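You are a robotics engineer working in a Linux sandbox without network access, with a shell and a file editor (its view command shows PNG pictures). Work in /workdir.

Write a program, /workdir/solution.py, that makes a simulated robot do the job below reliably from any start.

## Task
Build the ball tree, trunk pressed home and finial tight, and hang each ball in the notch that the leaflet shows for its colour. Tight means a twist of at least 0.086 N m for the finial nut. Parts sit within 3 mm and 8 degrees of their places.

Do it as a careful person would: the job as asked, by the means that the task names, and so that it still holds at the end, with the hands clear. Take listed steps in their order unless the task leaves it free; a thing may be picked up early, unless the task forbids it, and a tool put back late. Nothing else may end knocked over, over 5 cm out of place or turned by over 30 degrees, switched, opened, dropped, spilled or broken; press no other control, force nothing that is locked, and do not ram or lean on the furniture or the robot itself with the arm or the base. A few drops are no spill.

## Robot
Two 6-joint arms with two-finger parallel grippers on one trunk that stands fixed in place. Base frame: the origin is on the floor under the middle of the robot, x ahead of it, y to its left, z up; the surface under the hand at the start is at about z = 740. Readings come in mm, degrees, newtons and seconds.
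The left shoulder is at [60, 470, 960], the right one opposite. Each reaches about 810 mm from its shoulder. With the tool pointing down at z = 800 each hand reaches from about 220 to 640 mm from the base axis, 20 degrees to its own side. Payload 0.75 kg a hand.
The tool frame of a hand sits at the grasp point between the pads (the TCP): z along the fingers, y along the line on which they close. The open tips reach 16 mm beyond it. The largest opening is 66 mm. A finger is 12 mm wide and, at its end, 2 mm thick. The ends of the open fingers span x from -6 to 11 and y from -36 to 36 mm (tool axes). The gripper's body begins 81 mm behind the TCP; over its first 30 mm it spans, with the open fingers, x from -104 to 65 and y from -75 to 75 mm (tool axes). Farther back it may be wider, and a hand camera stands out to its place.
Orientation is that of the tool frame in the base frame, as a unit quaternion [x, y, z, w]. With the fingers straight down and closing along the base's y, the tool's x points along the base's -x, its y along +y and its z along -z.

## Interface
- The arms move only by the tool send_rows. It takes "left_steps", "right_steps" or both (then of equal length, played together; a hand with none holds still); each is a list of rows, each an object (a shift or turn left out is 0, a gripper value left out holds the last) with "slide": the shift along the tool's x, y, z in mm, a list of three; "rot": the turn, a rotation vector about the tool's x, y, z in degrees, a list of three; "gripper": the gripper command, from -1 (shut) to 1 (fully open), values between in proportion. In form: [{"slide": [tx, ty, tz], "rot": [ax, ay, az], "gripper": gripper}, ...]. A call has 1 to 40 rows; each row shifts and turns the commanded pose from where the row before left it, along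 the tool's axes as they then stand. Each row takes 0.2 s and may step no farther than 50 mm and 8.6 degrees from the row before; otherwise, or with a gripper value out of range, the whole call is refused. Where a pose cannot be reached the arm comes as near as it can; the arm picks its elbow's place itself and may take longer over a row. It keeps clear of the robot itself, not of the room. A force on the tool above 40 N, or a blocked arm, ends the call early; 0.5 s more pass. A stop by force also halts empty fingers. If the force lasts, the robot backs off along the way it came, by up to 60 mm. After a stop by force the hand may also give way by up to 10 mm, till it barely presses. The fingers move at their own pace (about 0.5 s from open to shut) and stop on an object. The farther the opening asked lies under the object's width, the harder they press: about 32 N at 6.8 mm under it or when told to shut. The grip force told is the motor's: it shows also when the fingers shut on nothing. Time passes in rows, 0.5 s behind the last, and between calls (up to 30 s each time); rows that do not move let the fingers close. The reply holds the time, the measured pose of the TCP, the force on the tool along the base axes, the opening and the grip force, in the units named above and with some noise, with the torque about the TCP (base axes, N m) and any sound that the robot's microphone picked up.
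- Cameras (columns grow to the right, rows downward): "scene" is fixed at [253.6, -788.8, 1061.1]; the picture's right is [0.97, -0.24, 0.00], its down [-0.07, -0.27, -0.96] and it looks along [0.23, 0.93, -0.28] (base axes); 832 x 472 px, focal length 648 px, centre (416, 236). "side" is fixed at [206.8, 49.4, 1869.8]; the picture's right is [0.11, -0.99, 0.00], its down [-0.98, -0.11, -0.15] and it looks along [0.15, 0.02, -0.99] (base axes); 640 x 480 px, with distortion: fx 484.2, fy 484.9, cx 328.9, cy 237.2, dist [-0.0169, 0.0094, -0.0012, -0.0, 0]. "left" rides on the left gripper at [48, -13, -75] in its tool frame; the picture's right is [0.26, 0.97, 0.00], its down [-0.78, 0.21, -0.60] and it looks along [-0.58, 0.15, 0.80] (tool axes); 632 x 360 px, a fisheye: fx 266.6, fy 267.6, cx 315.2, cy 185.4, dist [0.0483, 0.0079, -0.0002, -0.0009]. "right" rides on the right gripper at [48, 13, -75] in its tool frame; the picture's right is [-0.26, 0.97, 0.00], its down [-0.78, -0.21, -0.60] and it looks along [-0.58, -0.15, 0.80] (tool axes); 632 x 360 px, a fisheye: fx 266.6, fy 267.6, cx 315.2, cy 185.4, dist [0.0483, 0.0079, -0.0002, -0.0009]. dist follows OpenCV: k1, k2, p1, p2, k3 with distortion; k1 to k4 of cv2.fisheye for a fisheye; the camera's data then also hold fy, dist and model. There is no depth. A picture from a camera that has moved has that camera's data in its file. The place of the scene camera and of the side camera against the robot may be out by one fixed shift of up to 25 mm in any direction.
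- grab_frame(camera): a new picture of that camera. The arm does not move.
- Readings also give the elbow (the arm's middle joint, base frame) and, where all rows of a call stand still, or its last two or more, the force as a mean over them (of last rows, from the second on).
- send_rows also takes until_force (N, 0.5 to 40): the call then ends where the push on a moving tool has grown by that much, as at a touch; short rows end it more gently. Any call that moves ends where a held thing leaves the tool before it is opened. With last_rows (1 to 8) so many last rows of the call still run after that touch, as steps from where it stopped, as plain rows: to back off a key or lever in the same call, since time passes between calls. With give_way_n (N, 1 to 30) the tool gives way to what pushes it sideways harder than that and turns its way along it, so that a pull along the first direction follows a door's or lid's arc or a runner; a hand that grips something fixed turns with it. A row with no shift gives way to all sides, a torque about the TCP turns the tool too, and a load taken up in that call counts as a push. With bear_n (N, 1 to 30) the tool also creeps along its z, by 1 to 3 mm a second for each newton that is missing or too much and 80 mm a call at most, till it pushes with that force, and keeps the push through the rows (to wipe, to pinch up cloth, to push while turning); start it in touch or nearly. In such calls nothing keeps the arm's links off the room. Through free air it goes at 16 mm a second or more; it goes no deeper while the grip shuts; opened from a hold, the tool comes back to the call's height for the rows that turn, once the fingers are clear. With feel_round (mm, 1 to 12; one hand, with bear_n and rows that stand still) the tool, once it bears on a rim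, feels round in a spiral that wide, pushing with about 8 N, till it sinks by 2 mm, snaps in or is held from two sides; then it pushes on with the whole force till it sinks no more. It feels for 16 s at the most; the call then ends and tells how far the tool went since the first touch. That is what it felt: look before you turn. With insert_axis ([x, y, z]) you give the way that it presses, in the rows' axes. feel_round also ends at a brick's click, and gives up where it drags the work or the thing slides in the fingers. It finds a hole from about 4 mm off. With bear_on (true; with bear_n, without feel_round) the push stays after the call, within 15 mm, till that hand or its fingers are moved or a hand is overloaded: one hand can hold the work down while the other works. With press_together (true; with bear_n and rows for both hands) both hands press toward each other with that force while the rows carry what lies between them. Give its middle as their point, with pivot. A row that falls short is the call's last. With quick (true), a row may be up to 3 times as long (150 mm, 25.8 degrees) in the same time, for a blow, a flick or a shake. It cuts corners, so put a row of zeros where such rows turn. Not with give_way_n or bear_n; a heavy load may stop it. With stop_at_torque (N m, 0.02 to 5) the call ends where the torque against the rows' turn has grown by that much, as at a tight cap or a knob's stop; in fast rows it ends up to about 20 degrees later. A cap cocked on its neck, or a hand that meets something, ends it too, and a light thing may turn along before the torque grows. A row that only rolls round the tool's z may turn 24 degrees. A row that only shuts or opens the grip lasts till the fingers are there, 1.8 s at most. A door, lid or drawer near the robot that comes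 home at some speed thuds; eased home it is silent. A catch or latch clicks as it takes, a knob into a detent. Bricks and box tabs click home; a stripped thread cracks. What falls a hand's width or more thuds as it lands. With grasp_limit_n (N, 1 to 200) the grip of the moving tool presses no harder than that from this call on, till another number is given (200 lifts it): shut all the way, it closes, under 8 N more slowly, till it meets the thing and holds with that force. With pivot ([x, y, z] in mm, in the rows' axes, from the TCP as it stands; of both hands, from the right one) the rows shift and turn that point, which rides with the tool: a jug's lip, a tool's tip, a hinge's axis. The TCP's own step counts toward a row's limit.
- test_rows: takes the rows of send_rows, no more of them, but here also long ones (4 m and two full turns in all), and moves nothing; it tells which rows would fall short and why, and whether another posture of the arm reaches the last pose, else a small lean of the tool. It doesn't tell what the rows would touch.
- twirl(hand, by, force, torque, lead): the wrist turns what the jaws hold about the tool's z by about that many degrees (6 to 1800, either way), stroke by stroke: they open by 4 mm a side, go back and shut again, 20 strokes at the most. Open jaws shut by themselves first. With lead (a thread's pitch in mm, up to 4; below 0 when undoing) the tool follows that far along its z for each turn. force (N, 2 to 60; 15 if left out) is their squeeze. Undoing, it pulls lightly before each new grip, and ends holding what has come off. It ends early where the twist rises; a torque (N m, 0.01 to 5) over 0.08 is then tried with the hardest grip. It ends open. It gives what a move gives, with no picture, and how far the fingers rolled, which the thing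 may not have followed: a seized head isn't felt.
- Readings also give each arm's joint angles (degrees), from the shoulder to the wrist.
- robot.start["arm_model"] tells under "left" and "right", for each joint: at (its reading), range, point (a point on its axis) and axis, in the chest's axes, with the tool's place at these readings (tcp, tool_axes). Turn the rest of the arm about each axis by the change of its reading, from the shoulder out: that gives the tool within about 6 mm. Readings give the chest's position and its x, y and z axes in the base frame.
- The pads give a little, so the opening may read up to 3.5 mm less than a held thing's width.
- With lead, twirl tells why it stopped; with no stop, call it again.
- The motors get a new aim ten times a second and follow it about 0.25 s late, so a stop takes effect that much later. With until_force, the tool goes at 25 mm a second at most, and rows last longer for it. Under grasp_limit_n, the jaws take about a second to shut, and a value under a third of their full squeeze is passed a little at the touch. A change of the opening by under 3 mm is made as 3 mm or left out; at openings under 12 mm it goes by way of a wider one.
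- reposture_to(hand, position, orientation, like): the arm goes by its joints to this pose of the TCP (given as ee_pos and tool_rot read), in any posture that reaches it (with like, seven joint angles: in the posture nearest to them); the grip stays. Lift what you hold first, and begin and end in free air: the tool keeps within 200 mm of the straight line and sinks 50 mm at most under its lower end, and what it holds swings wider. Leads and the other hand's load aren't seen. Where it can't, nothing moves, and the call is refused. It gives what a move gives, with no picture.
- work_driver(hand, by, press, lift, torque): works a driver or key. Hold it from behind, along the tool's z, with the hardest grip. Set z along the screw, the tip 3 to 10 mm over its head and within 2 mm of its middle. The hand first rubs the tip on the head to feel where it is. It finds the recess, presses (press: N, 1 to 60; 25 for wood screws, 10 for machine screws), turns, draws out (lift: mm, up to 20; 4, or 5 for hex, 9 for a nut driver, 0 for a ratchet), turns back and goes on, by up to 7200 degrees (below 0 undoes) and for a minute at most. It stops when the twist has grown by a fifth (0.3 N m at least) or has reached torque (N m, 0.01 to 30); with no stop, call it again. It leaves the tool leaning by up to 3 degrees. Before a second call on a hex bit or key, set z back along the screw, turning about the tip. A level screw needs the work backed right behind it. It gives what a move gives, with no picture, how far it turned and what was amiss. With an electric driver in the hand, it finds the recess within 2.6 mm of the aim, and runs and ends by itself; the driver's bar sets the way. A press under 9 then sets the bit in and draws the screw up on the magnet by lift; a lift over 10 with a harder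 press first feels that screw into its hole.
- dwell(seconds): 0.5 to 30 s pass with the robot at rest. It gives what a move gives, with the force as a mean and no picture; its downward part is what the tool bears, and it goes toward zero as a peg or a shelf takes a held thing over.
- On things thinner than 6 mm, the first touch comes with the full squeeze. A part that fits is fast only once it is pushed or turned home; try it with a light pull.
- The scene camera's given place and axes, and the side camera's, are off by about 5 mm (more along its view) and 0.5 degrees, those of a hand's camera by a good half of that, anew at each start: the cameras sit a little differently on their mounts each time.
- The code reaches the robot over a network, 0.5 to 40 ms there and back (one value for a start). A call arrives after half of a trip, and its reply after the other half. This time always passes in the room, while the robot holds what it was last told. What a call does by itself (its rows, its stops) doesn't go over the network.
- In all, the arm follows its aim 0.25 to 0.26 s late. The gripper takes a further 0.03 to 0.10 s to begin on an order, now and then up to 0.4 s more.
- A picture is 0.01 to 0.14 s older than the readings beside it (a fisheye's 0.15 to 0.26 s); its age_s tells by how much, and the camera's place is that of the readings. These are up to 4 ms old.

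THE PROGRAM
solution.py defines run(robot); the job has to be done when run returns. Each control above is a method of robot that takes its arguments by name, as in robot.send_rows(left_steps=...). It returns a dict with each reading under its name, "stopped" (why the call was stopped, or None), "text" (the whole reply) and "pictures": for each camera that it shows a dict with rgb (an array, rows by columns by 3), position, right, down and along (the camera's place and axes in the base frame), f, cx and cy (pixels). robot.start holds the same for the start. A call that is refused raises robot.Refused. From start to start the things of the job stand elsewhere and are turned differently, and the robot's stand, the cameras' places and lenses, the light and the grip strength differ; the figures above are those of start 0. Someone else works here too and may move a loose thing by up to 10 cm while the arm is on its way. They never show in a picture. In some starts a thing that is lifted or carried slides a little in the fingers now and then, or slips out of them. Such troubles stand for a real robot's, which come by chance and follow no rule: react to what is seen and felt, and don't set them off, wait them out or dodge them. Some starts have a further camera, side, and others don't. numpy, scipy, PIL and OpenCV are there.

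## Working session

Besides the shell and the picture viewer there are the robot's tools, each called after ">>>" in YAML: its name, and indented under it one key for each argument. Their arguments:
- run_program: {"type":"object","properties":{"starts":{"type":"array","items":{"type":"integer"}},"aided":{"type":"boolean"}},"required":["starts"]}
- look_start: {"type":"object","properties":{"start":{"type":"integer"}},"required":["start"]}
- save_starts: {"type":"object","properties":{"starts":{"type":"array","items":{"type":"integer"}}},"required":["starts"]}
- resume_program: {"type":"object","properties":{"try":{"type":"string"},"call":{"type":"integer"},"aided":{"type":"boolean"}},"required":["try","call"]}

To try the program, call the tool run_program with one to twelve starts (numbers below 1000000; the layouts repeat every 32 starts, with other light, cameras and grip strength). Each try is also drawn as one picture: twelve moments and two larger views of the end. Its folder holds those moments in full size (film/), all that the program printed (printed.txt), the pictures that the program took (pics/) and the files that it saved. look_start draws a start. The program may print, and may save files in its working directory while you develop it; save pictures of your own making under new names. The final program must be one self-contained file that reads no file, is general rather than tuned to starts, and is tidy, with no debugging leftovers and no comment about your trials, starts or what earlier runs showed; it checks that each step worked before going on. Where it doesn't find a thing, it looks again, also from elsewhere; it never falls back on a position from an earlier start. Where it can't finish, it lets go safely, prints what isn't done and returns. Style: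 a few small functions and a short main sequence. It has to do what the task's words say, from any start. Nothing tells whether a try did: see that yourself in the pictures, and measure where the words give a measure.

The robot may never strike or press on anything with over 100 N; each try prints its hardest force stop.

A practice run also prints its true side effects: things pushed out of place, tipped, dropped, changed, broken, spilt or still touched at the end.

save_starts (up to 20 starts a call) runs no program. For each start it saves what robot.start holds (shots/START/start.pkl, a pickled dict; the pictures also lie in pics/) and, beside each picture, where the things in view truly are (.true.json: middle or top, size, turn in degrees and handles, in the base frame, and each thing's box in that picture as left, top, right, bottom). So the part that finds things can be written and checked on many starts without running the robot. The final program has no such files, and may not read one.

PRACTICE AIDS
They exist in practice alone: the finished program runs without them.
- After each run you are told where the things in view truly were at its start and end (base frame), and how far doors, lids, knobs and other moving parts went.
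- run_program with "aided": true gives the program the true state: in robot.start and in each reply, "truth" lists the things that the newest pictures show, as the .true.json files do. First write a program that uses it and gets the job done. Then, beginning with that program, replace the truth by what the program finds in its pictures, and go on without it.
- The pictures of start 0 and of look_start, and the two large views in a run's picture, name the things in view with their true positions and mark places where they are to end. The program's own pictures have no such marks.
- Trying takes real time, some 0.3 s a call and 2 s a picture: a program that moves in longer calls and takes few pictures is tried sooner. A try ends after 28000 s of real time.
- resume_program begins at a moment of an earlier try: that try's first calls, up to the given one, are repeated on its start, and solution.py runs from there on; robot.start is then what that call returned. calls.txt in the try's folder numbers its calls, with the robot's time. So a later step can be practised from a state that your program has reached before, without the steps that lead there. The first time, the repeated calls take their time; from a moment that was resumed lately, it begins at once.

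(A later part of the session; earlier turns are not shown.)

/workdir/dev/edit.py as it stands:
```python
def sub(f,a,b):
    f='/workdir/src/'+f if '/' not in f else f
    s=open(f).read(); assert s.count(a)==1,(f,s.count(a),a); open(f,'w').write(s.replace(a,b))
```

```bash
cd /workdir; for s in 55 36 41; do grep -B5 -A3 ">> Trouble" runs/042_start$s/out.txt | cut -c1-140; echo; done; grep -h "PICK.*ball.*to arm" runs/03[789]*/out.txt runs/042*/out.txt | grep -o "cost[0-9]*" | sed 's/cost//' | sort -n | awk '{a[int($1/20)*20]++} END{for(k in a) print k, a[k]}' | sort -n | tr '\n' ';'
```

```text
[429 596s] BRING bead cpu87
[435 614s]    locate bead 0.99 [275.1 436.  757. ] x95 z(-180>1)
[435 614s]   examined bead true-3-3-1 y95 t0
[435 614s]  PICK bead left BEAD_GRIPS cost8 lean1>0 to base [430.5 133.3 894.4] x-50 z(148>0)
[438 621s]    sight bead 0.00/1.0 0.00/1.0 [0. 0. 0.] 0.0deg FAILED
[438 621s] >> Trouble: the bead is not where it was.
[446 635s]    locate bead 1.00 [305.2 501.5 757.2] x1 z(35>0)
[446 635s]   examined bead true-3-3-1 y90 t0
[446 635s]  PICK bead left BEAD_GRIPS cost12 lean0>0 to base [430.5 133.3 894.4] x-50 z(148>0)

[84 200s]  PICK cream ball right SPHERE_GRIPS cost113 lean38>38 to table [ 515.  -249.1  755.2] x30 z(-60>99)
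[87 207s]    sight cream ball 0.80/1.0 0.80/1.0 [ 0.3 -0.1 -0.6] 0.6deg 
[93 214s]    creep [0.2 0.2 0.7] n5 [-9.7 -8.3  2.2] 
[97 218s]    load 0.91 max0.91/16 [-2.6  0.1  0. ] 0.0deg w40.5 true-5-5+0 y89 t98
[97 218s]   picked true-5-5+0 y89 t98
[97 218s] >> Trouble: the cream ball is in the way.
[97 218s] PUT_BACK  cpu56
[106 228s]    creep [ 0.1 -1.2 -0.3] n8 [-10.4  -7.6   2.7] 
[115 245s]    locate cream ball 0.21 [727.5  16.1 771.9] x42 z(-43>92)
[115 245s]    share 0.82
[115 245s]   examined cream ball true-82-69-14 y89 t98
[115 245s] >> Trouble: the cream ball is in the way.
[123 266s]    locate base 0.98 [513.2 314.9 768. ] x41 z(20>0)
[123 266s]    sight base 0.98/0.9 0.98/0.9 [0. 0. 0.] 0.3deg 
[123 266s]    found base [-0.5  0.3  0.2] 5.2deg true-4-6+0 y-49 t0

[574 888s] BRING finial cpu135
[580 906s]    locate finial 1.00 [455.  607.3 756.2] x0 z(-104>0)
[580 906s]   examined finial true-6+2-3 y-49 t0
[580 906s]  PICK finial left NUT_TOP_GRIPS cost6 lean0>0 to base [402.1 236.  976.1] x-132 z(-171>1)
[583 916s]    sight finial 0.00/1.0 0.00/1.0 [0. 0. 0.] 0.0deg FAILED
[583 916s] >> Trouble: the finial is not where it was.
[591 929s]    locate finial 0.00 [455.  607.3 756.2] x0 z(0>0)
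[591 929s] >> Trouble: the finial is not where it was.
[592 930s] LOOK AGAIN
[667 1062s]    locate base 0.52 [403.9 235.9 769.7] x75 z(162>0)
[667 1062s]    sight base 0.69/0.7 0.77/0.7 [ 0. -0.  0.] 0.0deg 

0 121;20 103;40 18;60 10;80 3;100 4;120 1;140 1;180 3;
```

```bash
cd /workdir; ls; wc -l src/*.py; cat dev/mk.sh; cat dev/tail.py; cat dev/ed.py; ls runs | tail -20; df -h /workdir | tail -1
```

```text
dev
old
pics
runs
shots
solution.py
src
start0
truth0.json
v
   164 src/10_geometry.py
    73 src/20_camera.py
   156 src/30_outlines.py
    64 src/32_fit.py
   152 src/35_things.py
   260 src/40_hand.py
    36 src/45_calibrate.py
   150 src/50_search.py
   111 src/55_scene.py
   299 src/60_plan.py
   191 src/70_look.py
   337 src/80_moves.py
   168 src/90_job.py
  2161 total
#!/bin/bash
# mk.sh [final | RUN START CALL [experiment file]]
cd /workdir; cat src/*.py > solution.py; [ "$1" = final ] || cat dev/tail.py >> solution.py
[ -n "$3" ] && echo "_RESUME = ($1, $2, $3)" >> solution.py
[ -n "$4" ] && cat $4 >> solution.py
python3 -c "import solution" && wc -l solution.py


# ================================================================ practice harness
import os, pickle, time, traceback
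np.set_printoptions(suppress=True, precision=1, linewidth=200)
class Logged:
    def __init__(s, robot):
        s._r = robot; s.start = robot.start; s.Refused = robot.Refused; s._f = open('log.pk', 'wb'); s.n = 0; s._w('start', {}, robot.start)
        s.truth = robot.start.get('truth'); s.out = open('out.txt', 'w'); s.t = 0; s.scene = None; s.cpu = time.process_time()
    def _w(s, name, k, r):
        r = dict(r); r['pictures'] = {c: dict(p, rgb=cv2.imencode('.png', p['rgb'])[1]) for c, p in r['pictures'].items()}
        pickle.dump((name, k, r), s._f); s._f.flush()
    def note(s, **k): pickle.dump(('note', k, {}), s._f); s._f.flush()
    def say(s, *a): _print('[%d %ds]' % (s.n, s.t), *a, file=s.out, flush=True)
    def __getattr__(s, name):
        def call(**k):
            if name == 'grab_frame' and s.scene: s.note(state=_state(s.scene))
            r = getattr(s._r, name)(**k); s.n += 1; s._w(name, k, r); s.truth = r.get('truth') or s.truth; s.t = r.get('time', s.t)
            if r.get('stopped'): s.say('STOP', r['stopped'], r['left_contact_force'], r['right_contact_force'])
            for key in r:
                if 'sound' in key or 'heard' in key: s.say('SOUND', r[key])
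            return r
        return call
_print = print
_LIMIT = 8
_RESUME = _EXPERIMENT = None
def print(*a):
    _R.say('>>', *a); _print(*a); _R.troubles = _R.__dict__.get('troubles', 0) + 1
    if _R.troubles >= _LIMIT and a[0].startswith('Trouble'): raise _Enough()
class _Enough(Exception): pass
def _state(sc):
    ix = lambda h: None if h is None else h.side if isinstance(h, Hand) else sc.things.index(h)
    seat = lambda t: t.seat and (ix(t.seat[0].holder), t.seat[0].sites[t.seat[1]], t.seat[0].entry, t.seat[0].lead)
    return dict(things=[(t.kind.name, ix(t.holder), t.local.copy(), t.rest.copy()) for t in sc.things], seats=[seat(t) for t in sc.things], stale=sc.stale,
                order=[[ix(p) for p in t.parts] for t in sc.things],
                hands=[dict(errors=h.errors.copy(), tones=h.table_tones, sent=h.sent, bias=h.bias, snapped=h.snapped, parked=h.parked, grips=[k for k, v in globals().items() if v is h.grips and v is not None and k.isupper()]) for h in sc.hands])
def _show(p): return '%s x%.0f z(%.0f>%.0f)' % (at(p), heading(axis(p, 0)), heading(axis(p, 2)), angle(axis(p, 2), Z))
def _true(t):
    word = {'arm': 'notched', 'trunk': 'tree trunk'}.get(t.kind.name, t.kind.name)
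    c = placed(t.pose, Z * {'base': -14, 'trunk': 90, 'finial': 3.5, 'board': -10, 'block': -13}.get(t.kind.name, -27 if t.kind in BALL_KINDS else 0))
    L = [u for u in _R.truth or [] if word in u['name']]
    if not L: return ''
    u = min(L, key=lambda u: norm(u['centre'] - c)); return 'true%+.0f%+.0f%+.0f y%d t%d' % (*(u['centre'] - c), u['yaw'], u['tilt'])
def _name(v): return next(k for k, w in globals().items() if w is v and k.isupper())
_fits = []
_fit_init = Fit.__init__
def _fi(self, *a, **k): _fit_init(self, *a, **k); _fits.append(self); del _fits[:-200]
Fit.__init__ = _fi
def _wrap(name, after=None, before=None):
    f = globals()[name]
    def g(*a, **k):
        pre = before(*a, **k) if before else None
        r = f(*a, **k)
        if after: after(r, pre, *a, **k)
        return r
    globals()[name] = g
def _delta(a, b): return '%s %.1fdeg' % (at(b) - at(a), norm(turn_vector(inverse(a) @ b)))
def _pre_load(view, hand): _fits.clear(); return hand.load.local
_wrap('refit_load', lambda r, pre, view, hand: _R.say('   load', '%.2f max%.2f/%d' % (_fits[0].score, max(f.score for f in _fits), len(_fits)), _delta(pre, hand.load.local), 'w%.1f' % hand.width, _true(hand.load)), _pre_load)
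def _pre_sight(views, t, **k): _fits.clear(); return t.pose
_wrap('sight', lambda r, pre, views, t, swing=False: _R.say('   sight', t.kind.name, ' '.join('%.2f/%.1f' % (f.match, f.seen) for f in _fits[:1] + _fits[1 + swing * 7 * sum(p.kind is ARM for p in t.root.parts):]), _delta(pre, t.pose), '' if r else 'FAILED'), _pre_sight)
_wrap('fit_on_entry', lambda r, pre, views, t: _R.say('   entry %.2f' % r.score, placed(inverse(t.seat[0].site(t.seat[1])), at(r.pose))))
_wrap('locate', lambda r, pre, kind, views, *a: _R.scene and _R.say('   locate', kind.name, '%.2f' % r.score, _show(r.pose)))
_wrap('examine', lambda r, pre, sc, t: _R.say('  examined', t.kind.name, _true(t)))
def _lean(p): return angle(axis(p, 2), -Z)
def _plan(sc, t, p):
    end = p.places.site(p.site) @ p.turn
    return '%s %s %s cost%.0f lean%.0f>%.0f to %s %s' % (t.kind.name, p.hand.side, _name(p.grips), p.cost, _lean(t.pose @ p.grip), _lean(end @ p.grip), p.places.holder.kind.name if p.places.holder else 'table', _show(end))
_wrap('pick', lambda r, pre, sc, t, p: _R.say('  picked', _true(t)), lambda sc, t, p: _R.say(' PICK', _plan(sc, t, p)))
_wrap('put', None, lambda sc, t, p: _R.say(' PUT', _plan(sc, t, p)))
_creep = Hand.creep
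def _sk(self, start, goal, pace, point=0 * Z):
    n = _R.n; r = _creep(self, start, goal, pace, point); _R.say('   creep', placed(self.pose, point) - goal, 'n%d' % (_R.n - n), self.force, 'STUCK' if r > .7 else ''); return r
Hand.creep = _sk
_wrap('goes_in', lambda r, pre, p, t: r or _R.say('   CAUGHT', _true(t), _true(_R.scene.trunk)))
def _aim(r, pre, sc, t, p): _R.say('   aimed %.2f/%d' % (_fits[-1].score, _fits[-1].good.sum()), lead_points(p)[1] - pre[0], 'yaw%.1f' % turn_vector(_fits[-1].pose @ inverse(pre[1]))[2], _yaws(sc))
def _yaws(sc):
    o = []
    for a in [sc.trunk] + [a for a in sc.base.parts if a.kind is ARM]:
        T = [t for t in _R.truth or [] if ('notched' if a.kind is ARM else 'trunk') in t['name'] and (a.kind is TRUNK or abs(t['centre'][2] - at(a.pose)[2]) < 10)]
        o.append('%+.0f' % ((heading(axis(a.pose, 0)) - T[0]['yaw'] + 45) % 90 - 45) if T else '-')
    return 'dy ' + ' '.join(o)
_wrap('aim', _aim, lambda sc, t, p: (lead_points(p)[1], p.places.holder.pose))
def _notch(r, pre, v, t, site):
    T = [u for u in _R.truth or [] if u['name'] == t.kind.name]; u = min(T, key=lambda u: norm(u['centre'] - placed(r.pose, -27 * Z)), default=None)
    rel = inverse(site) @ r.pose; held = inverse(site) @ t.pose
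    _R.say('   notch %.2f held r%+.0f p%+.0f side%+.2f -> roll%+.1f pitch%+.1f yaw%+.0f along%+.1f side%+.2f dz%+.1f' % (r.score, *np.degrees(np.arcsin(axis(held, 2)[1::-1])), placed(held, Z * RING_BORE)[1], *np.degrees(np.arcsin(axis(rel, 2)[1::-1])), (heading(axis(rel, 0)) + 90) % 180 - 90, placed(rel, -Z * RING_UP)[0], at(rel)[1], at(rel)[2]), 't%d' % u['tilt'] if u else '')
_wrap('fit_in_notch', _notch)
_wrap('believed', lambda r, pre, v, t, f: t.kind in BALL_KINDS and _R.say('   share %.2f' % colour_share(v, t.kind, placed(f.pose, t.kind.middle))))
_wrap('find_again', lambda r, pre, v, t, a: _R.say('   found' if r else '   NOT FOUND', t.kind.name, _delta(pre, t.pose), _true(t)), lambda v, t, a: t.pose)
_wrap('move_aside', lambda r, pre, sc, o: r and _R.say('MOVED ASIDE'))
_wrap('look_again', None, lambda sc: _R.say('LOOK AGAIN'))
_wrap('screw_stroke', lambda r, pre, h, tw: _R.say('   twists', len(tw), ' '.join('%d' % (100 * x) for x in tw[pre:]), h.force), lambda h, tw: len(tw))
for _n in ('bring', 'make_ready', 'make_room', 'press_home', 'move_tree', 'tighten', 'put_back', 'stand_down'):
    _wrap(_n, None, lambda sc, *a, _n=_n: _R.say(_n.upper(), a[0].kind.name if a and isinstance(a[0], Thing) else '', 'cpu%d' % (time.process_time() - _R.cpu)))
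_places = []
_places_init = Places.__init__
def _pi(self, *a, **k):
    _places_init(self, *a, **k)
    if self.keeps: _places.append(self)
Places.__init__ = _pi
_KINDS = {k.name: k for k in [BASE, BOARD, BLOCK, TRUNK] + PARTS}
def _restore(sc, st, goals=()):
    T = sc.things; H = {h.side: h for h in sc.hands}; sc.stale = st.get('stale', False); sc.troubled = False
    if not T: T += [Thing(_KINDS[k], loc) for k, _, loc, _ in st['things']]
    for x in T + sc.hands: x.parts = []
    for i, (t, (_, ho, loc, rest)) in enumerate(zip(T, st['things'])):
        t.holder = None if ho is None else H[ho] if isinstance(ho, str) else T[ho]; t.local, t.rest, t.seat = loc, rest, None
        if t.holder: t.holder.parts.append(t)
        s = st.get('seats', [None] * len(T))[i]
        if s:
            same = [g for g in list(goals) + _places[::-1] if g.holder is T[s[0]] and np.allclose(g.sites[0], s[1])]
            t.seat = (same[0] if same else Places(T[s[0]], s[1], np.eye(4), s[2], [], lead=s[3])), 0
    for h, d in zip(sc.hands, st['hands']):
        h.errors, h.table_tones, h.grips = d['errors'], d['tones'], globals().get(d['grips'][0]) if d['grips'] else None
        h.sent, h.bias, h.snapped, h.parked = d.get('sent', d.get('command')), d.get('bias', np.eye(4)), d.get('snapped', False), d['parked']
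    sc.base, sc.board, sc.block, sc.trunk = [[t for t in T if t.kind is k][0] for k in (BASE, BOARD, BLOCK, TRUNK)]
def _notes():
    out = []; n = 0
    with open('/workdir/runs/%03d_start%d/log.pk' % _RESUME[:2], 'rb') as f:
        while True:
            try: name, k, r = pickle.load(f)
            except Exception: return out
            if name == 'note': n = k.get('offset', n); out.append(dict(k, n=n))
            elif name != 'start': n += 1
_top = dict(k=0, depth=0, notes=[], until=-1)
def _toplevel(name):
    f = globals()[name]
    def g(sc, *a, **kw):
        if _top['depth']: return f(sc, *a, **kw)
        _top['k'] += 1; k = _top['k']; goals = [x for x in a if isinstance(x, Places)]
        if k < _top['until']:
            st = next(n for n in _top['notes'] if n.get('end') == k); _restore(sc, st['state'], goals); _R.note(end=k, state=st['state']); return st.get('result')
        if k == _top['until']: _restore(sc, _top['check'], goals)
        _top['depth'] += 1
        try: r = f(sc, *a, **kw)
        finally: _top['depth'] -= 1
        _R.note(end=k, state=_state(sc), result=r if isinstance(r, bool) else None); return r
    globals()[name] = g
_persist = persist
def persist(sc, step, *a, **k):
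    def logged(): _R.note(check=_top['k'], state=_state(sc)); return step()
    return _persist(sc, logged, *a, **k)
for _n in ('bring', 'make_ready', 'move_tree', 'persist'): _toplevel(_n)
_scene_init = Scene.__init__
def _si(self, hands):
    if _RESUME:
        N = _top['notes'] = _notes(); first = next(n for n in N if 'top' in n); self.hands, self.things, self.top, self.walls = hands, [], first['top'], first['walls']
        _restore(self, first['state']); _R.n = _RESUME[2]; _R.note(offset=_R.n)
        last = [n for n in N if 'state' in n and n['n'] <= _R.n and ('check' in n or _EXPERIMENT)][-1]
        if _EXPERIMENT: _R.scene = self; _R.note(top=self.top, walls=self.walls); _restore(self, last['state']); _EXPERIMENT(self); raise _Enough()
        assert last['n'] == _R.n, last['n']
        _top['until'], _top['check'] = last['check'], last['state']
    else: _scene_init(self, hands)
    _R.scene = self; _R.note(top=self.top, walls=self.walls, state=_state(self))
    _R.say('SCENE', *[h.errors for h in hands])
Scene.__init__ = _si
_run = run
def run(robot):
    global _R
    _R = Logged(robot)
    try: _run(_R)
    except _Enough: pass
    except Exception: _R.say('CRASH', traceback.format_exc()[-900:]); raise
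    finally: _R.say('END cpu%d' % (time.process_time() - _R.cpu))
import sys,re; sys.path.insert(0,'/workdir/dev')
from edit import sub
def cut(f,a,b,new):
    p='/workdir/src/'+f; s=open(p).read(); i=s.index(a); j=s.index(b,i) if b else len(s); open(p,'w').write(s[:i]+new+s[j:])
def rep(f,a,b):
    p='/workdir/src/'+f; s=open(p).read(); assert s.count(a)==1,(f,a,s.count(a)); open(p,'w').write(s.replace(a,b))
038_start53
038_start54
039_start33
039_start34
039_start54
039_start59
039_start60
039_start61
039_start62
039_start63
040_start60
041_start60
042_start32
042_start35
042_start36
042_start37
042_start41
042_start45
042_start55
042_start62
/dev/vda        252G  7.3G   74G   9% /
```

```bash
cd /workdir; cat src/60_plan.py src/35_things.py
```

```text
# ---------------------------------------------------------------- planning a move

APPROACH, LIFT = 45, 32
LOWER_ARM, LOWER_BEAD, UPPER_ARM, UPPER_BEAD, NUT_LOOSE, NUT_TIGHT = 103, 126, 149, 172, 207, 201.5
ALL_ROUND = np.arange(0, 360, 7.5)


class Grips:
    """Tool poses, in a thing's frame, that pinch it at a point along one of some lines, so deep in the fingers.

    A heavy thing needs the elbow bent: in a stretched arm its friction reads as a force, which stops the move.
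    """

    def __init__(self, point, lines, depth, width, opening, force=200, cost=0, swings=ALL_ROUND, off_centre=2, bend=0):
        across = frame(np.array(lines, float), -Z + 1e-3 * X) @ about(X, 90) @ about(Y, 90)
        self.poses = product(shift(point), across, about(Y, swings), shift([-off_centre, 0, -depth]))
        self.point, self.width, self.opening = point, width, opening
        self.force, self.cost, self.bend = force, cost, bend


def ring_lines(rolls):
    return np.concatenate([axis(about(X, rolls), 1) * side for side in (-1, 1)])


SHANK_GRIPS = Grips(Z * 130, spokes(4), 6, 10, 36)
PRESS_GRIPS = Grips(Z * 135, spokes(4), 6, 10, 36, swings=range(-16, 17, 8))
SHALLOW_SHANK_GRIPS = Grips(Z * 110, spokes(4), 12, 10, 36, cost=30)
BARE_TREE_GRIPS = Grips(Z * 135, spokes(4), 6, 10, 36, swings=range(-32, 33, 8), bend=72)
HALF_TREE_GRIPS = Grips(Z * 175, spokes(4), 6, 10, 36, swings=range(-32, 33, 8), bend=72)
TREE_GRIPS = Grips(Z * UPPER_BEAD, spokes(24), 6, 40, 58, swings=range(-24, 25, 8), bend=72)
# By the number of parts on the base. A tree whose top bead is loose cannot be carried.
CARRYING_GRIPS = {1: BARE_TREE_GRIPS, 2: HALF_TREE_GRIPS, 3: HALF_TREE_GRIPS, 4: HALF_TREE_GRIPS, 6: TREE_GRIPS}
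HUB_GRIPS = Grips(Z * 2, [Y, -Y], 11.5, 26, 44)
SLANTED_HUB_GRIPS = Grips(Z * 3, axis(about(X, [-16, -8, 8, 16, 164, 172, 188, 196]), 1), 14, 26, 38, cost=30)
BEAD_GRIPS = Grips(0 * Z, spokes(24), 6, 40, 58)
NUT_GRIPS = Grips(0 * Z, spokes(24), 8, 26, 44)
NUT_END_GRIPS = Grips(Z * 3.5, [Z, -Z], 13, 35, 48, cost=20)
NUT_TOP_GRIPS = Grips(0 * Z, spokes(24), 8, 26, 44, swings=0, off_centre=0)
RING_GRIPS = Grips(0 * Z, ring_lines([-30, -15, 0, 15, 30]), 6, 29.5, 46, 16)
SHALLOW_RING_GRIPS = Grips(0 * Z, ring_lines([-30, -15, 0, 15, 30]), 12, 29.5, 46, 16, cost=30)
SPHERE_GRIPS = Grips(-Z * RING_UP, axis(product(about(Z, range(0, 360, 15)), about(Y, range(-60, 61, 20))), 0),
                     7, 42, 58, 20, cost=10)
HANDLES = {TRUNK: [SHANK_GRIPS, SHALLOW_SHANK_GRIPS], ARM: [HUB_GRIPS, SLANTED_HUB_GRIPS], BEAD: [BEAD_GRIPS],
           NUT: [NUT_GRIPS, NUT_END_GRIPS], **dict.fromkeys(BALL_KINDS, [RING_GRIPS, SHALLOW_RING_GRIPS, SPHERE_GRIPS])}


class Places:
    """Poses at which a thing may be let go: any of the sites, in the holder's frame, with any of the turns.

    The entry lists offsets from the site, in its frame, through which the lead point of the thing comes in, in steps
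    as long as the paces. The second offset is the mouth. The thing may be stopped only within the leeway of an offset.
    If the holder keeps the thing, the place is its seat.
    """

    def __init__(self, holder, sites, turns, entry, handles, costs=0, lead=0 * Z, leeway=8, paces=(6, 2.5, 9),
                 keeps=True):
        self.holder, self.sites, self.turns, self.entry = holder, product(sites), product(turns), np.array(entry, float)
        self.handles, self.lead, self.leeway, self.paces, self.keeps = handles, lead, leeway, paces, keeps and holder
        self.costs = np.broadcast_to(costs, (len(self.sites), len(self.turns)))

    def site(self, index):
        return (self.holder.pose if self.holder else np.eye(4)) @ self.sites[index]

    def way_in(self, index, tool):
        """The poses along the entry for a tool pose that is given in the site's frame."""
        return self.site(index)[..., None, :, :] @ shift(self.entry) @ tool[..., None, :, :]


Plan = collections.namedtuple("Plan", "cost hand grips grip places site turn")


def lean_cost(poses):
    return np.interp(angle(axis(poses, 2), -Z), [0, 38, 61, 72], [0, 15, 48, 120], right=np.inf)


def effort(hand, poses, grips):
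    """How awkward the poses are for a hand; infinite where it cannot reach."""
    slack, stretch = hand.slack(poses), np.maximum(grips.bend - hand.joints(poses)[..., 2], 0)
    costs = lean_cost(poses) + 1.5 * np.maximum(18 - slack, 0) + 1.5 * stretch + hand.dislike(poses)
    return np.where(slack > .5, costs, np.inf)


def free_along(hand, paths, opening, room):
    """The least gap along each path of poses; negative where a path is blocked."""
    gaps = np.full(len(paths), 6.0)
    for k in range(paths.shape[1]):
        alive = gaps > 0
        gaps[alive] = np.minimum(gaps[alive], hand.clearance(paths[alive, k], opening, room, 3, 6) - 1)
    return gaps


def way_out(thing):
    """The shifts that take a thing out of where it is."""
    if not thing.seat:
        return np.array([Z * LIFT])
    places, index = thing.seat
    out = placed(places.site(index), places.entry[0]) - at(thing.pose)
    return np.array([out * Z, out])


def grip_costs(hand, pose, grips, room, exits=np.zeros((0, 3))):
    """The cost of each grip on a thing at this pose; infinite where the hand cannot come in and leave."""
    tools = pose @ grips.poses
    costs = effort(hand, tools, grips)
    alive = np.isfinite(costs)
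    backs = tools[alive, None] @ shift(np.outer([0, 15, 30, APPROACH], -Z))
    gaps = free_along(hand, backs, grips.opening, room)
    paths = np.concatenate([backs, shift(exits) @ tools[alive, None]], 1)
    costs[alive] = np.where(gaps > 0, effort(hand, paths, grips).max(1) + grips.cost + 6 - gaps, np.inf)
    return costs


def best_put(scene, thing, hand, grips, holds, hold_costs, places):
    """The cheapest plan that takes a thing to one of the places with one of the given holds, or None."""
    tools = places.turns @ holds[:, None]
    hopes = (hold_costs[:, None] + places.costs.min(0) + lean_cost(tools)).ravel()
    count = min(np.isfinite(hopes).sum(), 200_000 // len(places.sites))
    g, m = np.unravel_index(np.argsort(hopes)[:count], tools.shape[:2])
    n, k = np.nonzero(np.isfinite(places.costs[:, m]))
    g, m = g[k], m[k]
    ends = places.site(n) @ tools[g, m]
    efforts = effort(hand, ends, grips)
    costs = hold_costs[g] + places.costs[n, m] + efforts + .03 * abs(hand.joints(ends) - hand.q).sum(-1)
    host = [part for part in places.holder.family if part.kind not in BALL_KINDS] if places.holder else []
    room, load_room = scene.room(thing.family), scene.room(thing.family + host, floor=0)
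    order = np.argsort(costs)[:np.isfinite(costs).sum()]
    for i in np.array_split(order, len(order) // 150 + 1):
        paths = places.way_in(n[i], tools[g[i], m[i]])
        backs = paths[:, -1:] @ shift(np.outer([0, 20, APPROACH], -Z))
        costs[i] += effort(hand, np.concatenate([paths, backs], 1), grips).max(1) - efforts[i]
        gaps = free_along(hand, backs, grips.opening, room)
        alive = (gaps > 0) & np.isfinite(costs[i])
        i, paths, gaps = i[alive], paths[alive], gaps[alive]
        steps = np.concatenate([paths[:, 1:], paths[:, 1:] / 2 + paths[:, :-1] / 2, paths[:, :1]], 1)
        gaps = np.minimum(gaps, free_along(hand, steps, grips.width, room))
        loads = placed(paths @ inverse(holds[g[i]])[:, None], thing.bulk)
        gaps = np.minimum(gaps, load_room.distance(loads, 12).min((1, 2), initial=6) - 1)
        if (gaps > 0).any():
            totals = np.where(gaps > 0, costs[i] + 6 - gaps, np.inf)
            j = totals.argmin()
            return Plan(totals[j], hand, grips, holds[g[i[j]]], places, n[i[j]], places.turns[m[i[j]]])


def plan_move(scene, thing, places):
    """The cheapest plan that takes a thing to the places, with its present grip if it is held; or None."""
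    plans = []
    for hand, grips in itertools.product(scene.hands, places.handles):
        if thing.holder is hand and hand.grips is grips:
            plans.append(best_put(scene, thing, hand, grips, inverse(thing.local)[None], np.zeros(1), places))
        elif thing.holder not in scene.hands:
            room = scene.room(aim=thing)
            costs = grip_costs(hand, thing.pose, grips, room, way_out(thing))
            keep = np.isfinite(costs)
            plans.append(best_put(scene, thing, hand, grips, grips.poses[keep], costs[keep], places))
    return min(filter(None, plans), key=lambda plan: plan.cost, default=None)


# ---------------------------------------------------------------- the places

INNER, OUTER, BAR_TIP, NOTCH_DEPTH = 70, 122, 140, 1


def socket(holder):
    return Places(holder, np.eye(4), about(Z, range(0, 360, 90)), np.outer([55, TENON + 7, TENON - 8, 3], Z),
                  HANDLES[TRUNK], lead=-Z * TENON, leeway=3)


def on_trunk(base, height, half, turns, grips):
    """The place for a part that is threaded on the trunk. It is let go as low as the stud allows."""
    lows = np.array([STUD_TOP + 20, STUD_TOP + 5, SHANK_TOP - 10, max(STUD_TOP - 82, height - half + 1)])
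    entry = np.outer(lows + half - height, Z)
    return Places(base, shift(Z * height), turns, entry, [grips], lead=-Z * half, leeway=3)


def on_stud(base):
    return Places(base, shift(Z * NUT_LOOSE), about(Z, ALL_ROUND), np.outer([28, 11, -1], Z), [NUT_TOP_GRIPS],
                  lead=-Z * 14, leeway=3)


def notch(arm, side, radius):
    """The place of a ball that hangs at this radius from the trunk. It may be threaded on a little askew."""
    yaws, pitches, rolls = np.array(list(itertools.product((-5, 0, 5), range(-21, 22, 7), range(-30, 31, 10)))).T
    turns = product(about(Z, yaws) @ about(Y, pitches) @ about(X, rolls), about(Z, [0, 180]))
    entry = [[BAR_TIP + 22 - radius, 0, 11.5], [BAR_TIP - 5 - radius, 0, 11.5], [0, 0, 11.5], [0, 0, 2.5]]
    return Places(arm, about(Z, side) @ shift([radius, 0, NOTCH_DEPTH - RING_BORE]), turns, entry, [RING_GRIPS],
                  np.repeat(3 * abs(yaws) + .7 * abs(pitches) + 1.3 * abs(rolls), 2), paces=(6, 6, 2.5))


def free_spots(scene, thing, radius, step=30):
    """Points on the table with a free circle of this radius round them."""
    inland = cv2.distanceTransform(np.pad(scene.top.astype(np.uint8), 1), cv2.DIST_L2, 3)[1:-1, 1:-1] * CELL
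    every = slice(None, None, int(step / CELL))
    spots = GRID[every, every][inland[every, every] > radius + 20]
    others = np.concatenate([other.points for other in scene.things if other not in thing.family])
    return spots[cKDTree(others * FLAT).query(spots * FLAT)[0] > radius]


def remoteness(hand, points):
    reach = hand.range(points)
    return .1 * abs(reach - 400) + .4 * np.maximum(reach - 540, 0) + .5 * np.maximum(290 - points[..., 0], 0)


def tilts(angles):
    turns = [about(Z, np.arange(0, 360, 15)) if not tilt else
             product(about(Z, np.arange(0, 360, 15)), turn(spokes(8) * tilt)) for tilt in angles]
    return np.concatenate(turns)


def on_table(thing, spots, level, turns, costs):
    """Places at these spots, but not where the thing is, and less gladly where it has been."""
    here, *before = (norm((spots - place) * FLAT) < 40 for place in [at(thing.rest)] + thing.stops)
    costs = costs + np.where(here, np.inf, 60 * sum(before))[:, None]
    return Places(None, shift(spots + Z * level), turns @ shift(-thing.kind.middle), np.outer([35, 8, -.5], Z),
                  HANDLES[thing.kind], costs, thing.kind.middle)


def in_holes(scene, ball, holder, holes, bore, angles):
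    """The places of a ball that stands in one of the holes of the board or the block."""
    sites, turns = shift(holes + Z * np.sqrt(BALL ** 2 - bore ** 2)), tilts(angles)
    where = placed(holder.pose, holes)
    taken = np.min([norm((where - other.middle) * FLAT) for other in scene.things if other is not holder], 0) < 35
    costs = np.where(taken, np.inf, remoteness(scene.hands[0], where))[:, None] + angle(axis(turns, 2), Z)
    return Places(holder, sites, turns @ shift(-ball.kind.middle), np.outer([40, 14, 1], Z), HANDLES[ball.kind], costs,
                  ball.kind.middle, keeps=False)


def upright_stopovers(scene, thing):
    """Places where the thing stands upright and the left hand can take it well."""
    if thing.kind is TRUNK:
        return [socket(scene.block)]
    ball, left = thing.kind in BALL_KINDS, scene.hands[0]
    spots = free_spots(scene, thing, 45 if thing.kind is not ARM else 25)
    spots = spots[(left.range(spots) < 640) & (norm((spots - scene.base.middle) * FLAT) > (230 if ball else 0))]
    turns = tilts([0, 8, 16] if thing.kind is NUT else [0])
    costs = remoteness(left, spots)[:, None] + angle(axis(turns, 2), Z) + 25 * ball
    found = [on_table(thing, spots, TAIL if ball else thing.kind.level, turns, costs)]
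    if ball:
        found += [in_holes(scene, thing, scene.board, BOARD_HOLES, 10.8, [0, 7, 14]),
                  in_holes(scene, thing, scene.block, np.zeros((1, 3)), 7.2, [0, 5])]
    return found


def lying_stopovers(scene, thing):
    """Places where the thing lies as it does now, but so that a hand can come from the end that is to be on top."""
    if angle(axis(thing.rest, 2), Z) < 45:
        return []
    spots = free_spots(scene, thing, 62 if thing.kind is not TRUNK else 110, 45)
    turns = about(Z, np.arange(0, 360, 15)) @ put_at(thing.rest, 0 * Z)
    ways = product(shift(spots + Z * 20), downward(heading(-axis(turns, 2)), (38, 50)),
                   shift(np.outer([0, APPROACH / 2, APPROACH], -Z))).reshape(len(spots), len(turns), 6, 4, 4)
    costs = np.full(ways.shape[:2], 200.0)
    for hand, extra in zip(scene.hands, (0, 15)):
        good = hand.slack(ways).min(-1) > 7
        good[good] = hand.clearance(ways[good], OPEN, scene.room([thing], floor=0), limit=12).min(-1) > 10
        costs[good] = np.minimum(costs[good], extra + remoteness(hand, at(ways[good][:, 0])))
    return [on_table(thing, spots, placed(thing.rest, thing.kind.middle)[2] - TABLE, turns, costs)]


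def station_costs(scene, spots, yaws):
    """How hard it is for the left hand to work round the tree at these spots, with its lower arm at these yaws."""
    left = scene.hands[0]
    space = np.minimum(spots[:, 0] - Room.PLATFORM[0] + 30, cKDTree(scene.walls * FLAT).query(spots * FLAT)[0])
    reach, far = left.range(spots), 200 if scene.bare else 3000
    costs = (np.interp(reach, [0, 280, 360, 420, 490, 620, 900], [2000, 40, 0, 0, 35, far, 9000])
             + np.interp(space, [0, 195, 250], [2000, 55, 0]))[:, None]
    best = left.bearing(spots) + np.interp(reach, [450, 550], [60, 45])
    costs = costs + 1.5 * abs((yaws - best[:, None] + 90) % 180 - 90)
    for thing in scene.loose(*PARTS):
        distances = norm((thing.middle - spots) * FLAT)[:, None]
        costs += 5 * np.maximum(thing.berth - distances, 0)
        if thing.kind not in BALL_KINDS:
            gripper = thing.middle + X * max(Room.PLATFORM[0] + 105 - thing.middle[0], 0)
            offsets = np.sort(abs(placed(about(Z, -yaws), gripper - spots)[..., :2])).swapaxes(0, 1)
            costs += 4 * np.maximum(105 - norm((offsets - [0, BAR_TIP]).clip(0)), 0)
        elif not scene.bare:
            costs += .5 * np.maximum(235 - distances, 0)
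    return costs


def stations(scene):
    """The places for the tree. While it is bare, the table is crowded and it had best stay about where it is."""
    here, yaws = scene.base.middle * FLAT + Z * TABLE, np.arange(0, 360, 5)
    spots = np.r_[[here], free_spots(scene, scene.base, 84, 15)]
    costs = station_costs(scene, spots, yaws) + (.6 if scene.bare else .03) * norm(spots - here)[:, None]
    return Places(None, shift(spots + Z * BASE_HIGH), about(Z, yaws), np.outer([20, 9, -2], Z),
                  [CARRYING_GRIPS[len(scene.base.parts)]], np.where(costs < costs.min() + 80, costs, np.inf))


def cheapest_plan(scene, thing, choices):
    return min(filter(None, (plan_move(scene, thing, places) for places in choices)), key=lambda plan: plan.cost,
               default=None)


def next_move(scene, thing, goals):
    """A plan that takes a thing to one of the goals, or else to where it can be taken up better; or None."""
    return (cheapest_plan(scene, thing, goals) or cheapest_plan(scene, thing, upright_stopovers(scene, thing))
            or cheapest_plan(scene, thing, lying_stopovers(scene, thing)))


# ---------------------------------------------------------------- the things

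def brick(low, high, step=6):
    ticks = [np.linspace(a, b, int((b - a) / step) + 2) for a, b in zip(low, high)]
    return np.stack(np.meshgrid(*ticks), -1).reshape(-1, 3)


def turned(profile, step=5):
    """Points on a turned shape whose profile lists (radius, height)."""
    rz = np.concatenate([np.linspace(a, b, int(norm(np.subtract(b, a)) / step) + 2)
                         for a, b in zip(profile, profile[1:])])
    return np.unique(np.concatenate([spokes(int(r * 6.3 / step) + 1) * r + Z * z for r, z in rz]), axis=0)


def globe(radius):
    return turned(spokes(24)[:13, 1::-1] * radius)


class Kind:
    """What things of one sort have in common.

    The body holds points on the surface. Loose on the table, the middle is at the given level, and the thing is in
    one of its postures, turned by one of its yaws. A fit that reaches the mark is believed.
    """

    def __init__(self, name, shape, body, level, postures=np.eye(4), yaws=(0,), middle=0 * Z, colour="wood", mark=.55):
        self.name, self.shape, self.body, self.level, self.middle = name, shape, body, level, middle
        self.postures, self.yaws, self.colour, self.mark = product(postures), yaws, colour, mark

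    def posed(self, place, turns):
        return shift(place) @ turns @ shift(-self.middle)


THIRDS = about(Z, [0, 30, 60])
BEAD_POSTURES = np.r_[THIRDS, product(about(Z, range(0, 180, 20)), about(Y, 90), about(Z, range(0, 90, 18)))]
RING_POINTS = np.roll(spokes(24), 1, axis=1) * (RING + RING_BORE) / 2
BALL_BODY = np.r_[globe(BALL) - Z * RING_UP, RING_POINTS + 2 * X, RING_POINTS - 2 * X, np.outer([22, 66, 69], -Z)]
BALL_TILTS = about(Y, [10, 20, 32, 45, 58, 70, 82, 90, 98, 104, 110])
BALL_POSTURES = np.r_[about(Z, range(0, 180, 10)),
                      product(about(Z, range(0, 360, 8)), BALL_TILTS, about(Z, range(0, 180, 15)))]
TRUNK_BODY = np.r_[brick([-7, -7, -TENON], [7, 7, 0]), turned([(12, 0), (12, COLLAR), (6, COLLAR)]),
                   brick([-5, -5, COLLAR], [5, 5, SHANK_TOP]), turned([(3, SHANK_TOP), (3, STUD_TOP)])]

BASE = Kind("base", base_outline, turned([(0, 0), (70, 0), (70, -BASE_HIGH)]), BASE_HIGH, THIRDS)
BOARD = Kind("board", board_outline, brick([-135, -66, -BOARD_HIGH], [135, 66, 0], 8), BOARD_HIGH,
             yaws=range(0, 180, 3))
BLOCK = Kind("block", block_outline, brick([-45, -45, -BLOCK_HIGH], [45, 45, 0], 8), BLOCK_HIGH, yaws=range(0, 90, 4))
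TRUNK = Kind("trunk", trunk_outline, TRUNK_BODY, 12, about(Y, 90), range(0, 360, 3), 50 * Z, mark=.45)
ARM = Kind("arm", arm_outline, np.r_[brick([-140, -3, -7], [140, 3, 5], 7), brick([-13, -13, -7], [13, 13, 7])], 7,
           yaws=range(0, 180, 2), mark=.45)
BEAD = Kind("bead", bead_outline, globe(20.3).clip([-21, -21, -16], [21, 21, 16]), 16, BEAD_POSTURES, colour="green")
NUT = Kind("finial", nut_outline, turned([(0, 0)] + NUT_PROFILE) - 14 * Z, 14,
           np.r_[[np.eye(4)], product(about(Z, range(0, 360, 30)), about(Y, 98))])
BALLS = {colour: Kind(colour + " ball", ball_outline, BALL_BODY, 28, BALL_POSTURES, middle=-Z * RING_UP, colour=colour,
                      mark=.42) for colour in ("red", "blue", "cream", "yellow")}
BALL_KINDS, SUPPORTS = list(BALLS.values()), [BASE, BOARD, BLOCK]


class Thing:
    """A thing with its pose. It moves with its holder, which is another thing or a hand.

    Its rest is where it last lay, and its berth is how far the tree has to keep from it there. Its stops are the
    places from which it has been taken.
    """

    def __init__(self, kind, pose):
        self.kind, self.holder, self.local, self.parts = kind, None, pose, []
        self.seat, self.rest, self.berth, self.stops = None, pose, 0, []

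    @property
    def pose(self):
        return self.local if self.holder is None else self.holder.pose @ self.local

    @pose.setter
    def pose(self, pose):
        self.local = pose if self.holder is None else inverse(self.holder.pose) @ pose

    def give_to(self, holder):
        pose = self.pose
        if self.holder:
            self.holder.parts.remove(self)
        if holder:
            holder.parts.append(self)
        self.holder, self.pose = holder, pose

    @property
    def family(self):
        return [self] + [member for part in self.parts for member in part.family]

    @property
    def root(self):
        return self.holder.root if isinstance(self.holder, Thing) else self

    @property
    def mark(self):
        return self.kind.mark - .15 * bool(self.root.parts)

    def outline(self, eye):
        """The outline of the thing with its parts, but without the balls, which swing."""
        parts = [moved(part.outline(placed(inverse(part.local), eye)), part.local)
                 for part in self.parts if part.kind not in BALL_KINDS]
        rows = np.concatenate([self.own_outline(eye)] + parts)
        for part in self.parts:
            if part.kind is BEAD:
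                rows = rows[~behind_sphere(rows[:, :3], at(part.local), 19, eye)]
        return rows

    def own_outline(self, eye):
        """The outline without any hole that the trunk fills."""
        rows = self.kind.shape(eye)
        return rows[rows[:, 9] != HOLE] if self.root.parts else rows

    def level(self):
        """Sets a support flat on the table."""
        self.pose = shift(at(self.pose) * FLAT + Z * (TABLE + self.kind.level)) @ about(Z, heading(axis(self.pose, 0)))

    @property
    def points(self):
        return placed(self.pose, self.kind.body)

    @property
    def bulk(self):
        """A few hundred points on the thing and on all that it holds, in its own frame."""
        points = placed(inverse(self.pose), np.concatenate([member.points for member in self.family]))
        return points[::len(points) // 300 + 1]

    @property
    def middle(self):
        return placed(self.pose, self.kind.middle)

    @property
    def tilt(self):
        return angle(axis(self.pose, 2), Z)


class Room:
    """Tells how far points are from the floor, the robot's trunk and two sets of obstacles."""

    PLATFORM = np.array([185, 900])
    DOUBT = 5

    def __init__(self, rough=(), exact=(), floor=TABLE):
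        self.floor = floor
        self.sets = [(cKDTree(np.concatenate(points)), doubt)
                     for points, doubt in ((rough, self.DOUBT), (exact, 0)) if len(points)]

    def distance(self, points, limit=70):
        found = [points[..., 2] - self.floor, norm((points[..., ::2] - self.PLATFORM).clip(0)) - self.DOUBT]
        found += [tree.query(points, distance_upper_bound=limit)[0] - doubt for tree, doubt in self.sets]
        return np.min(found, 0)
```

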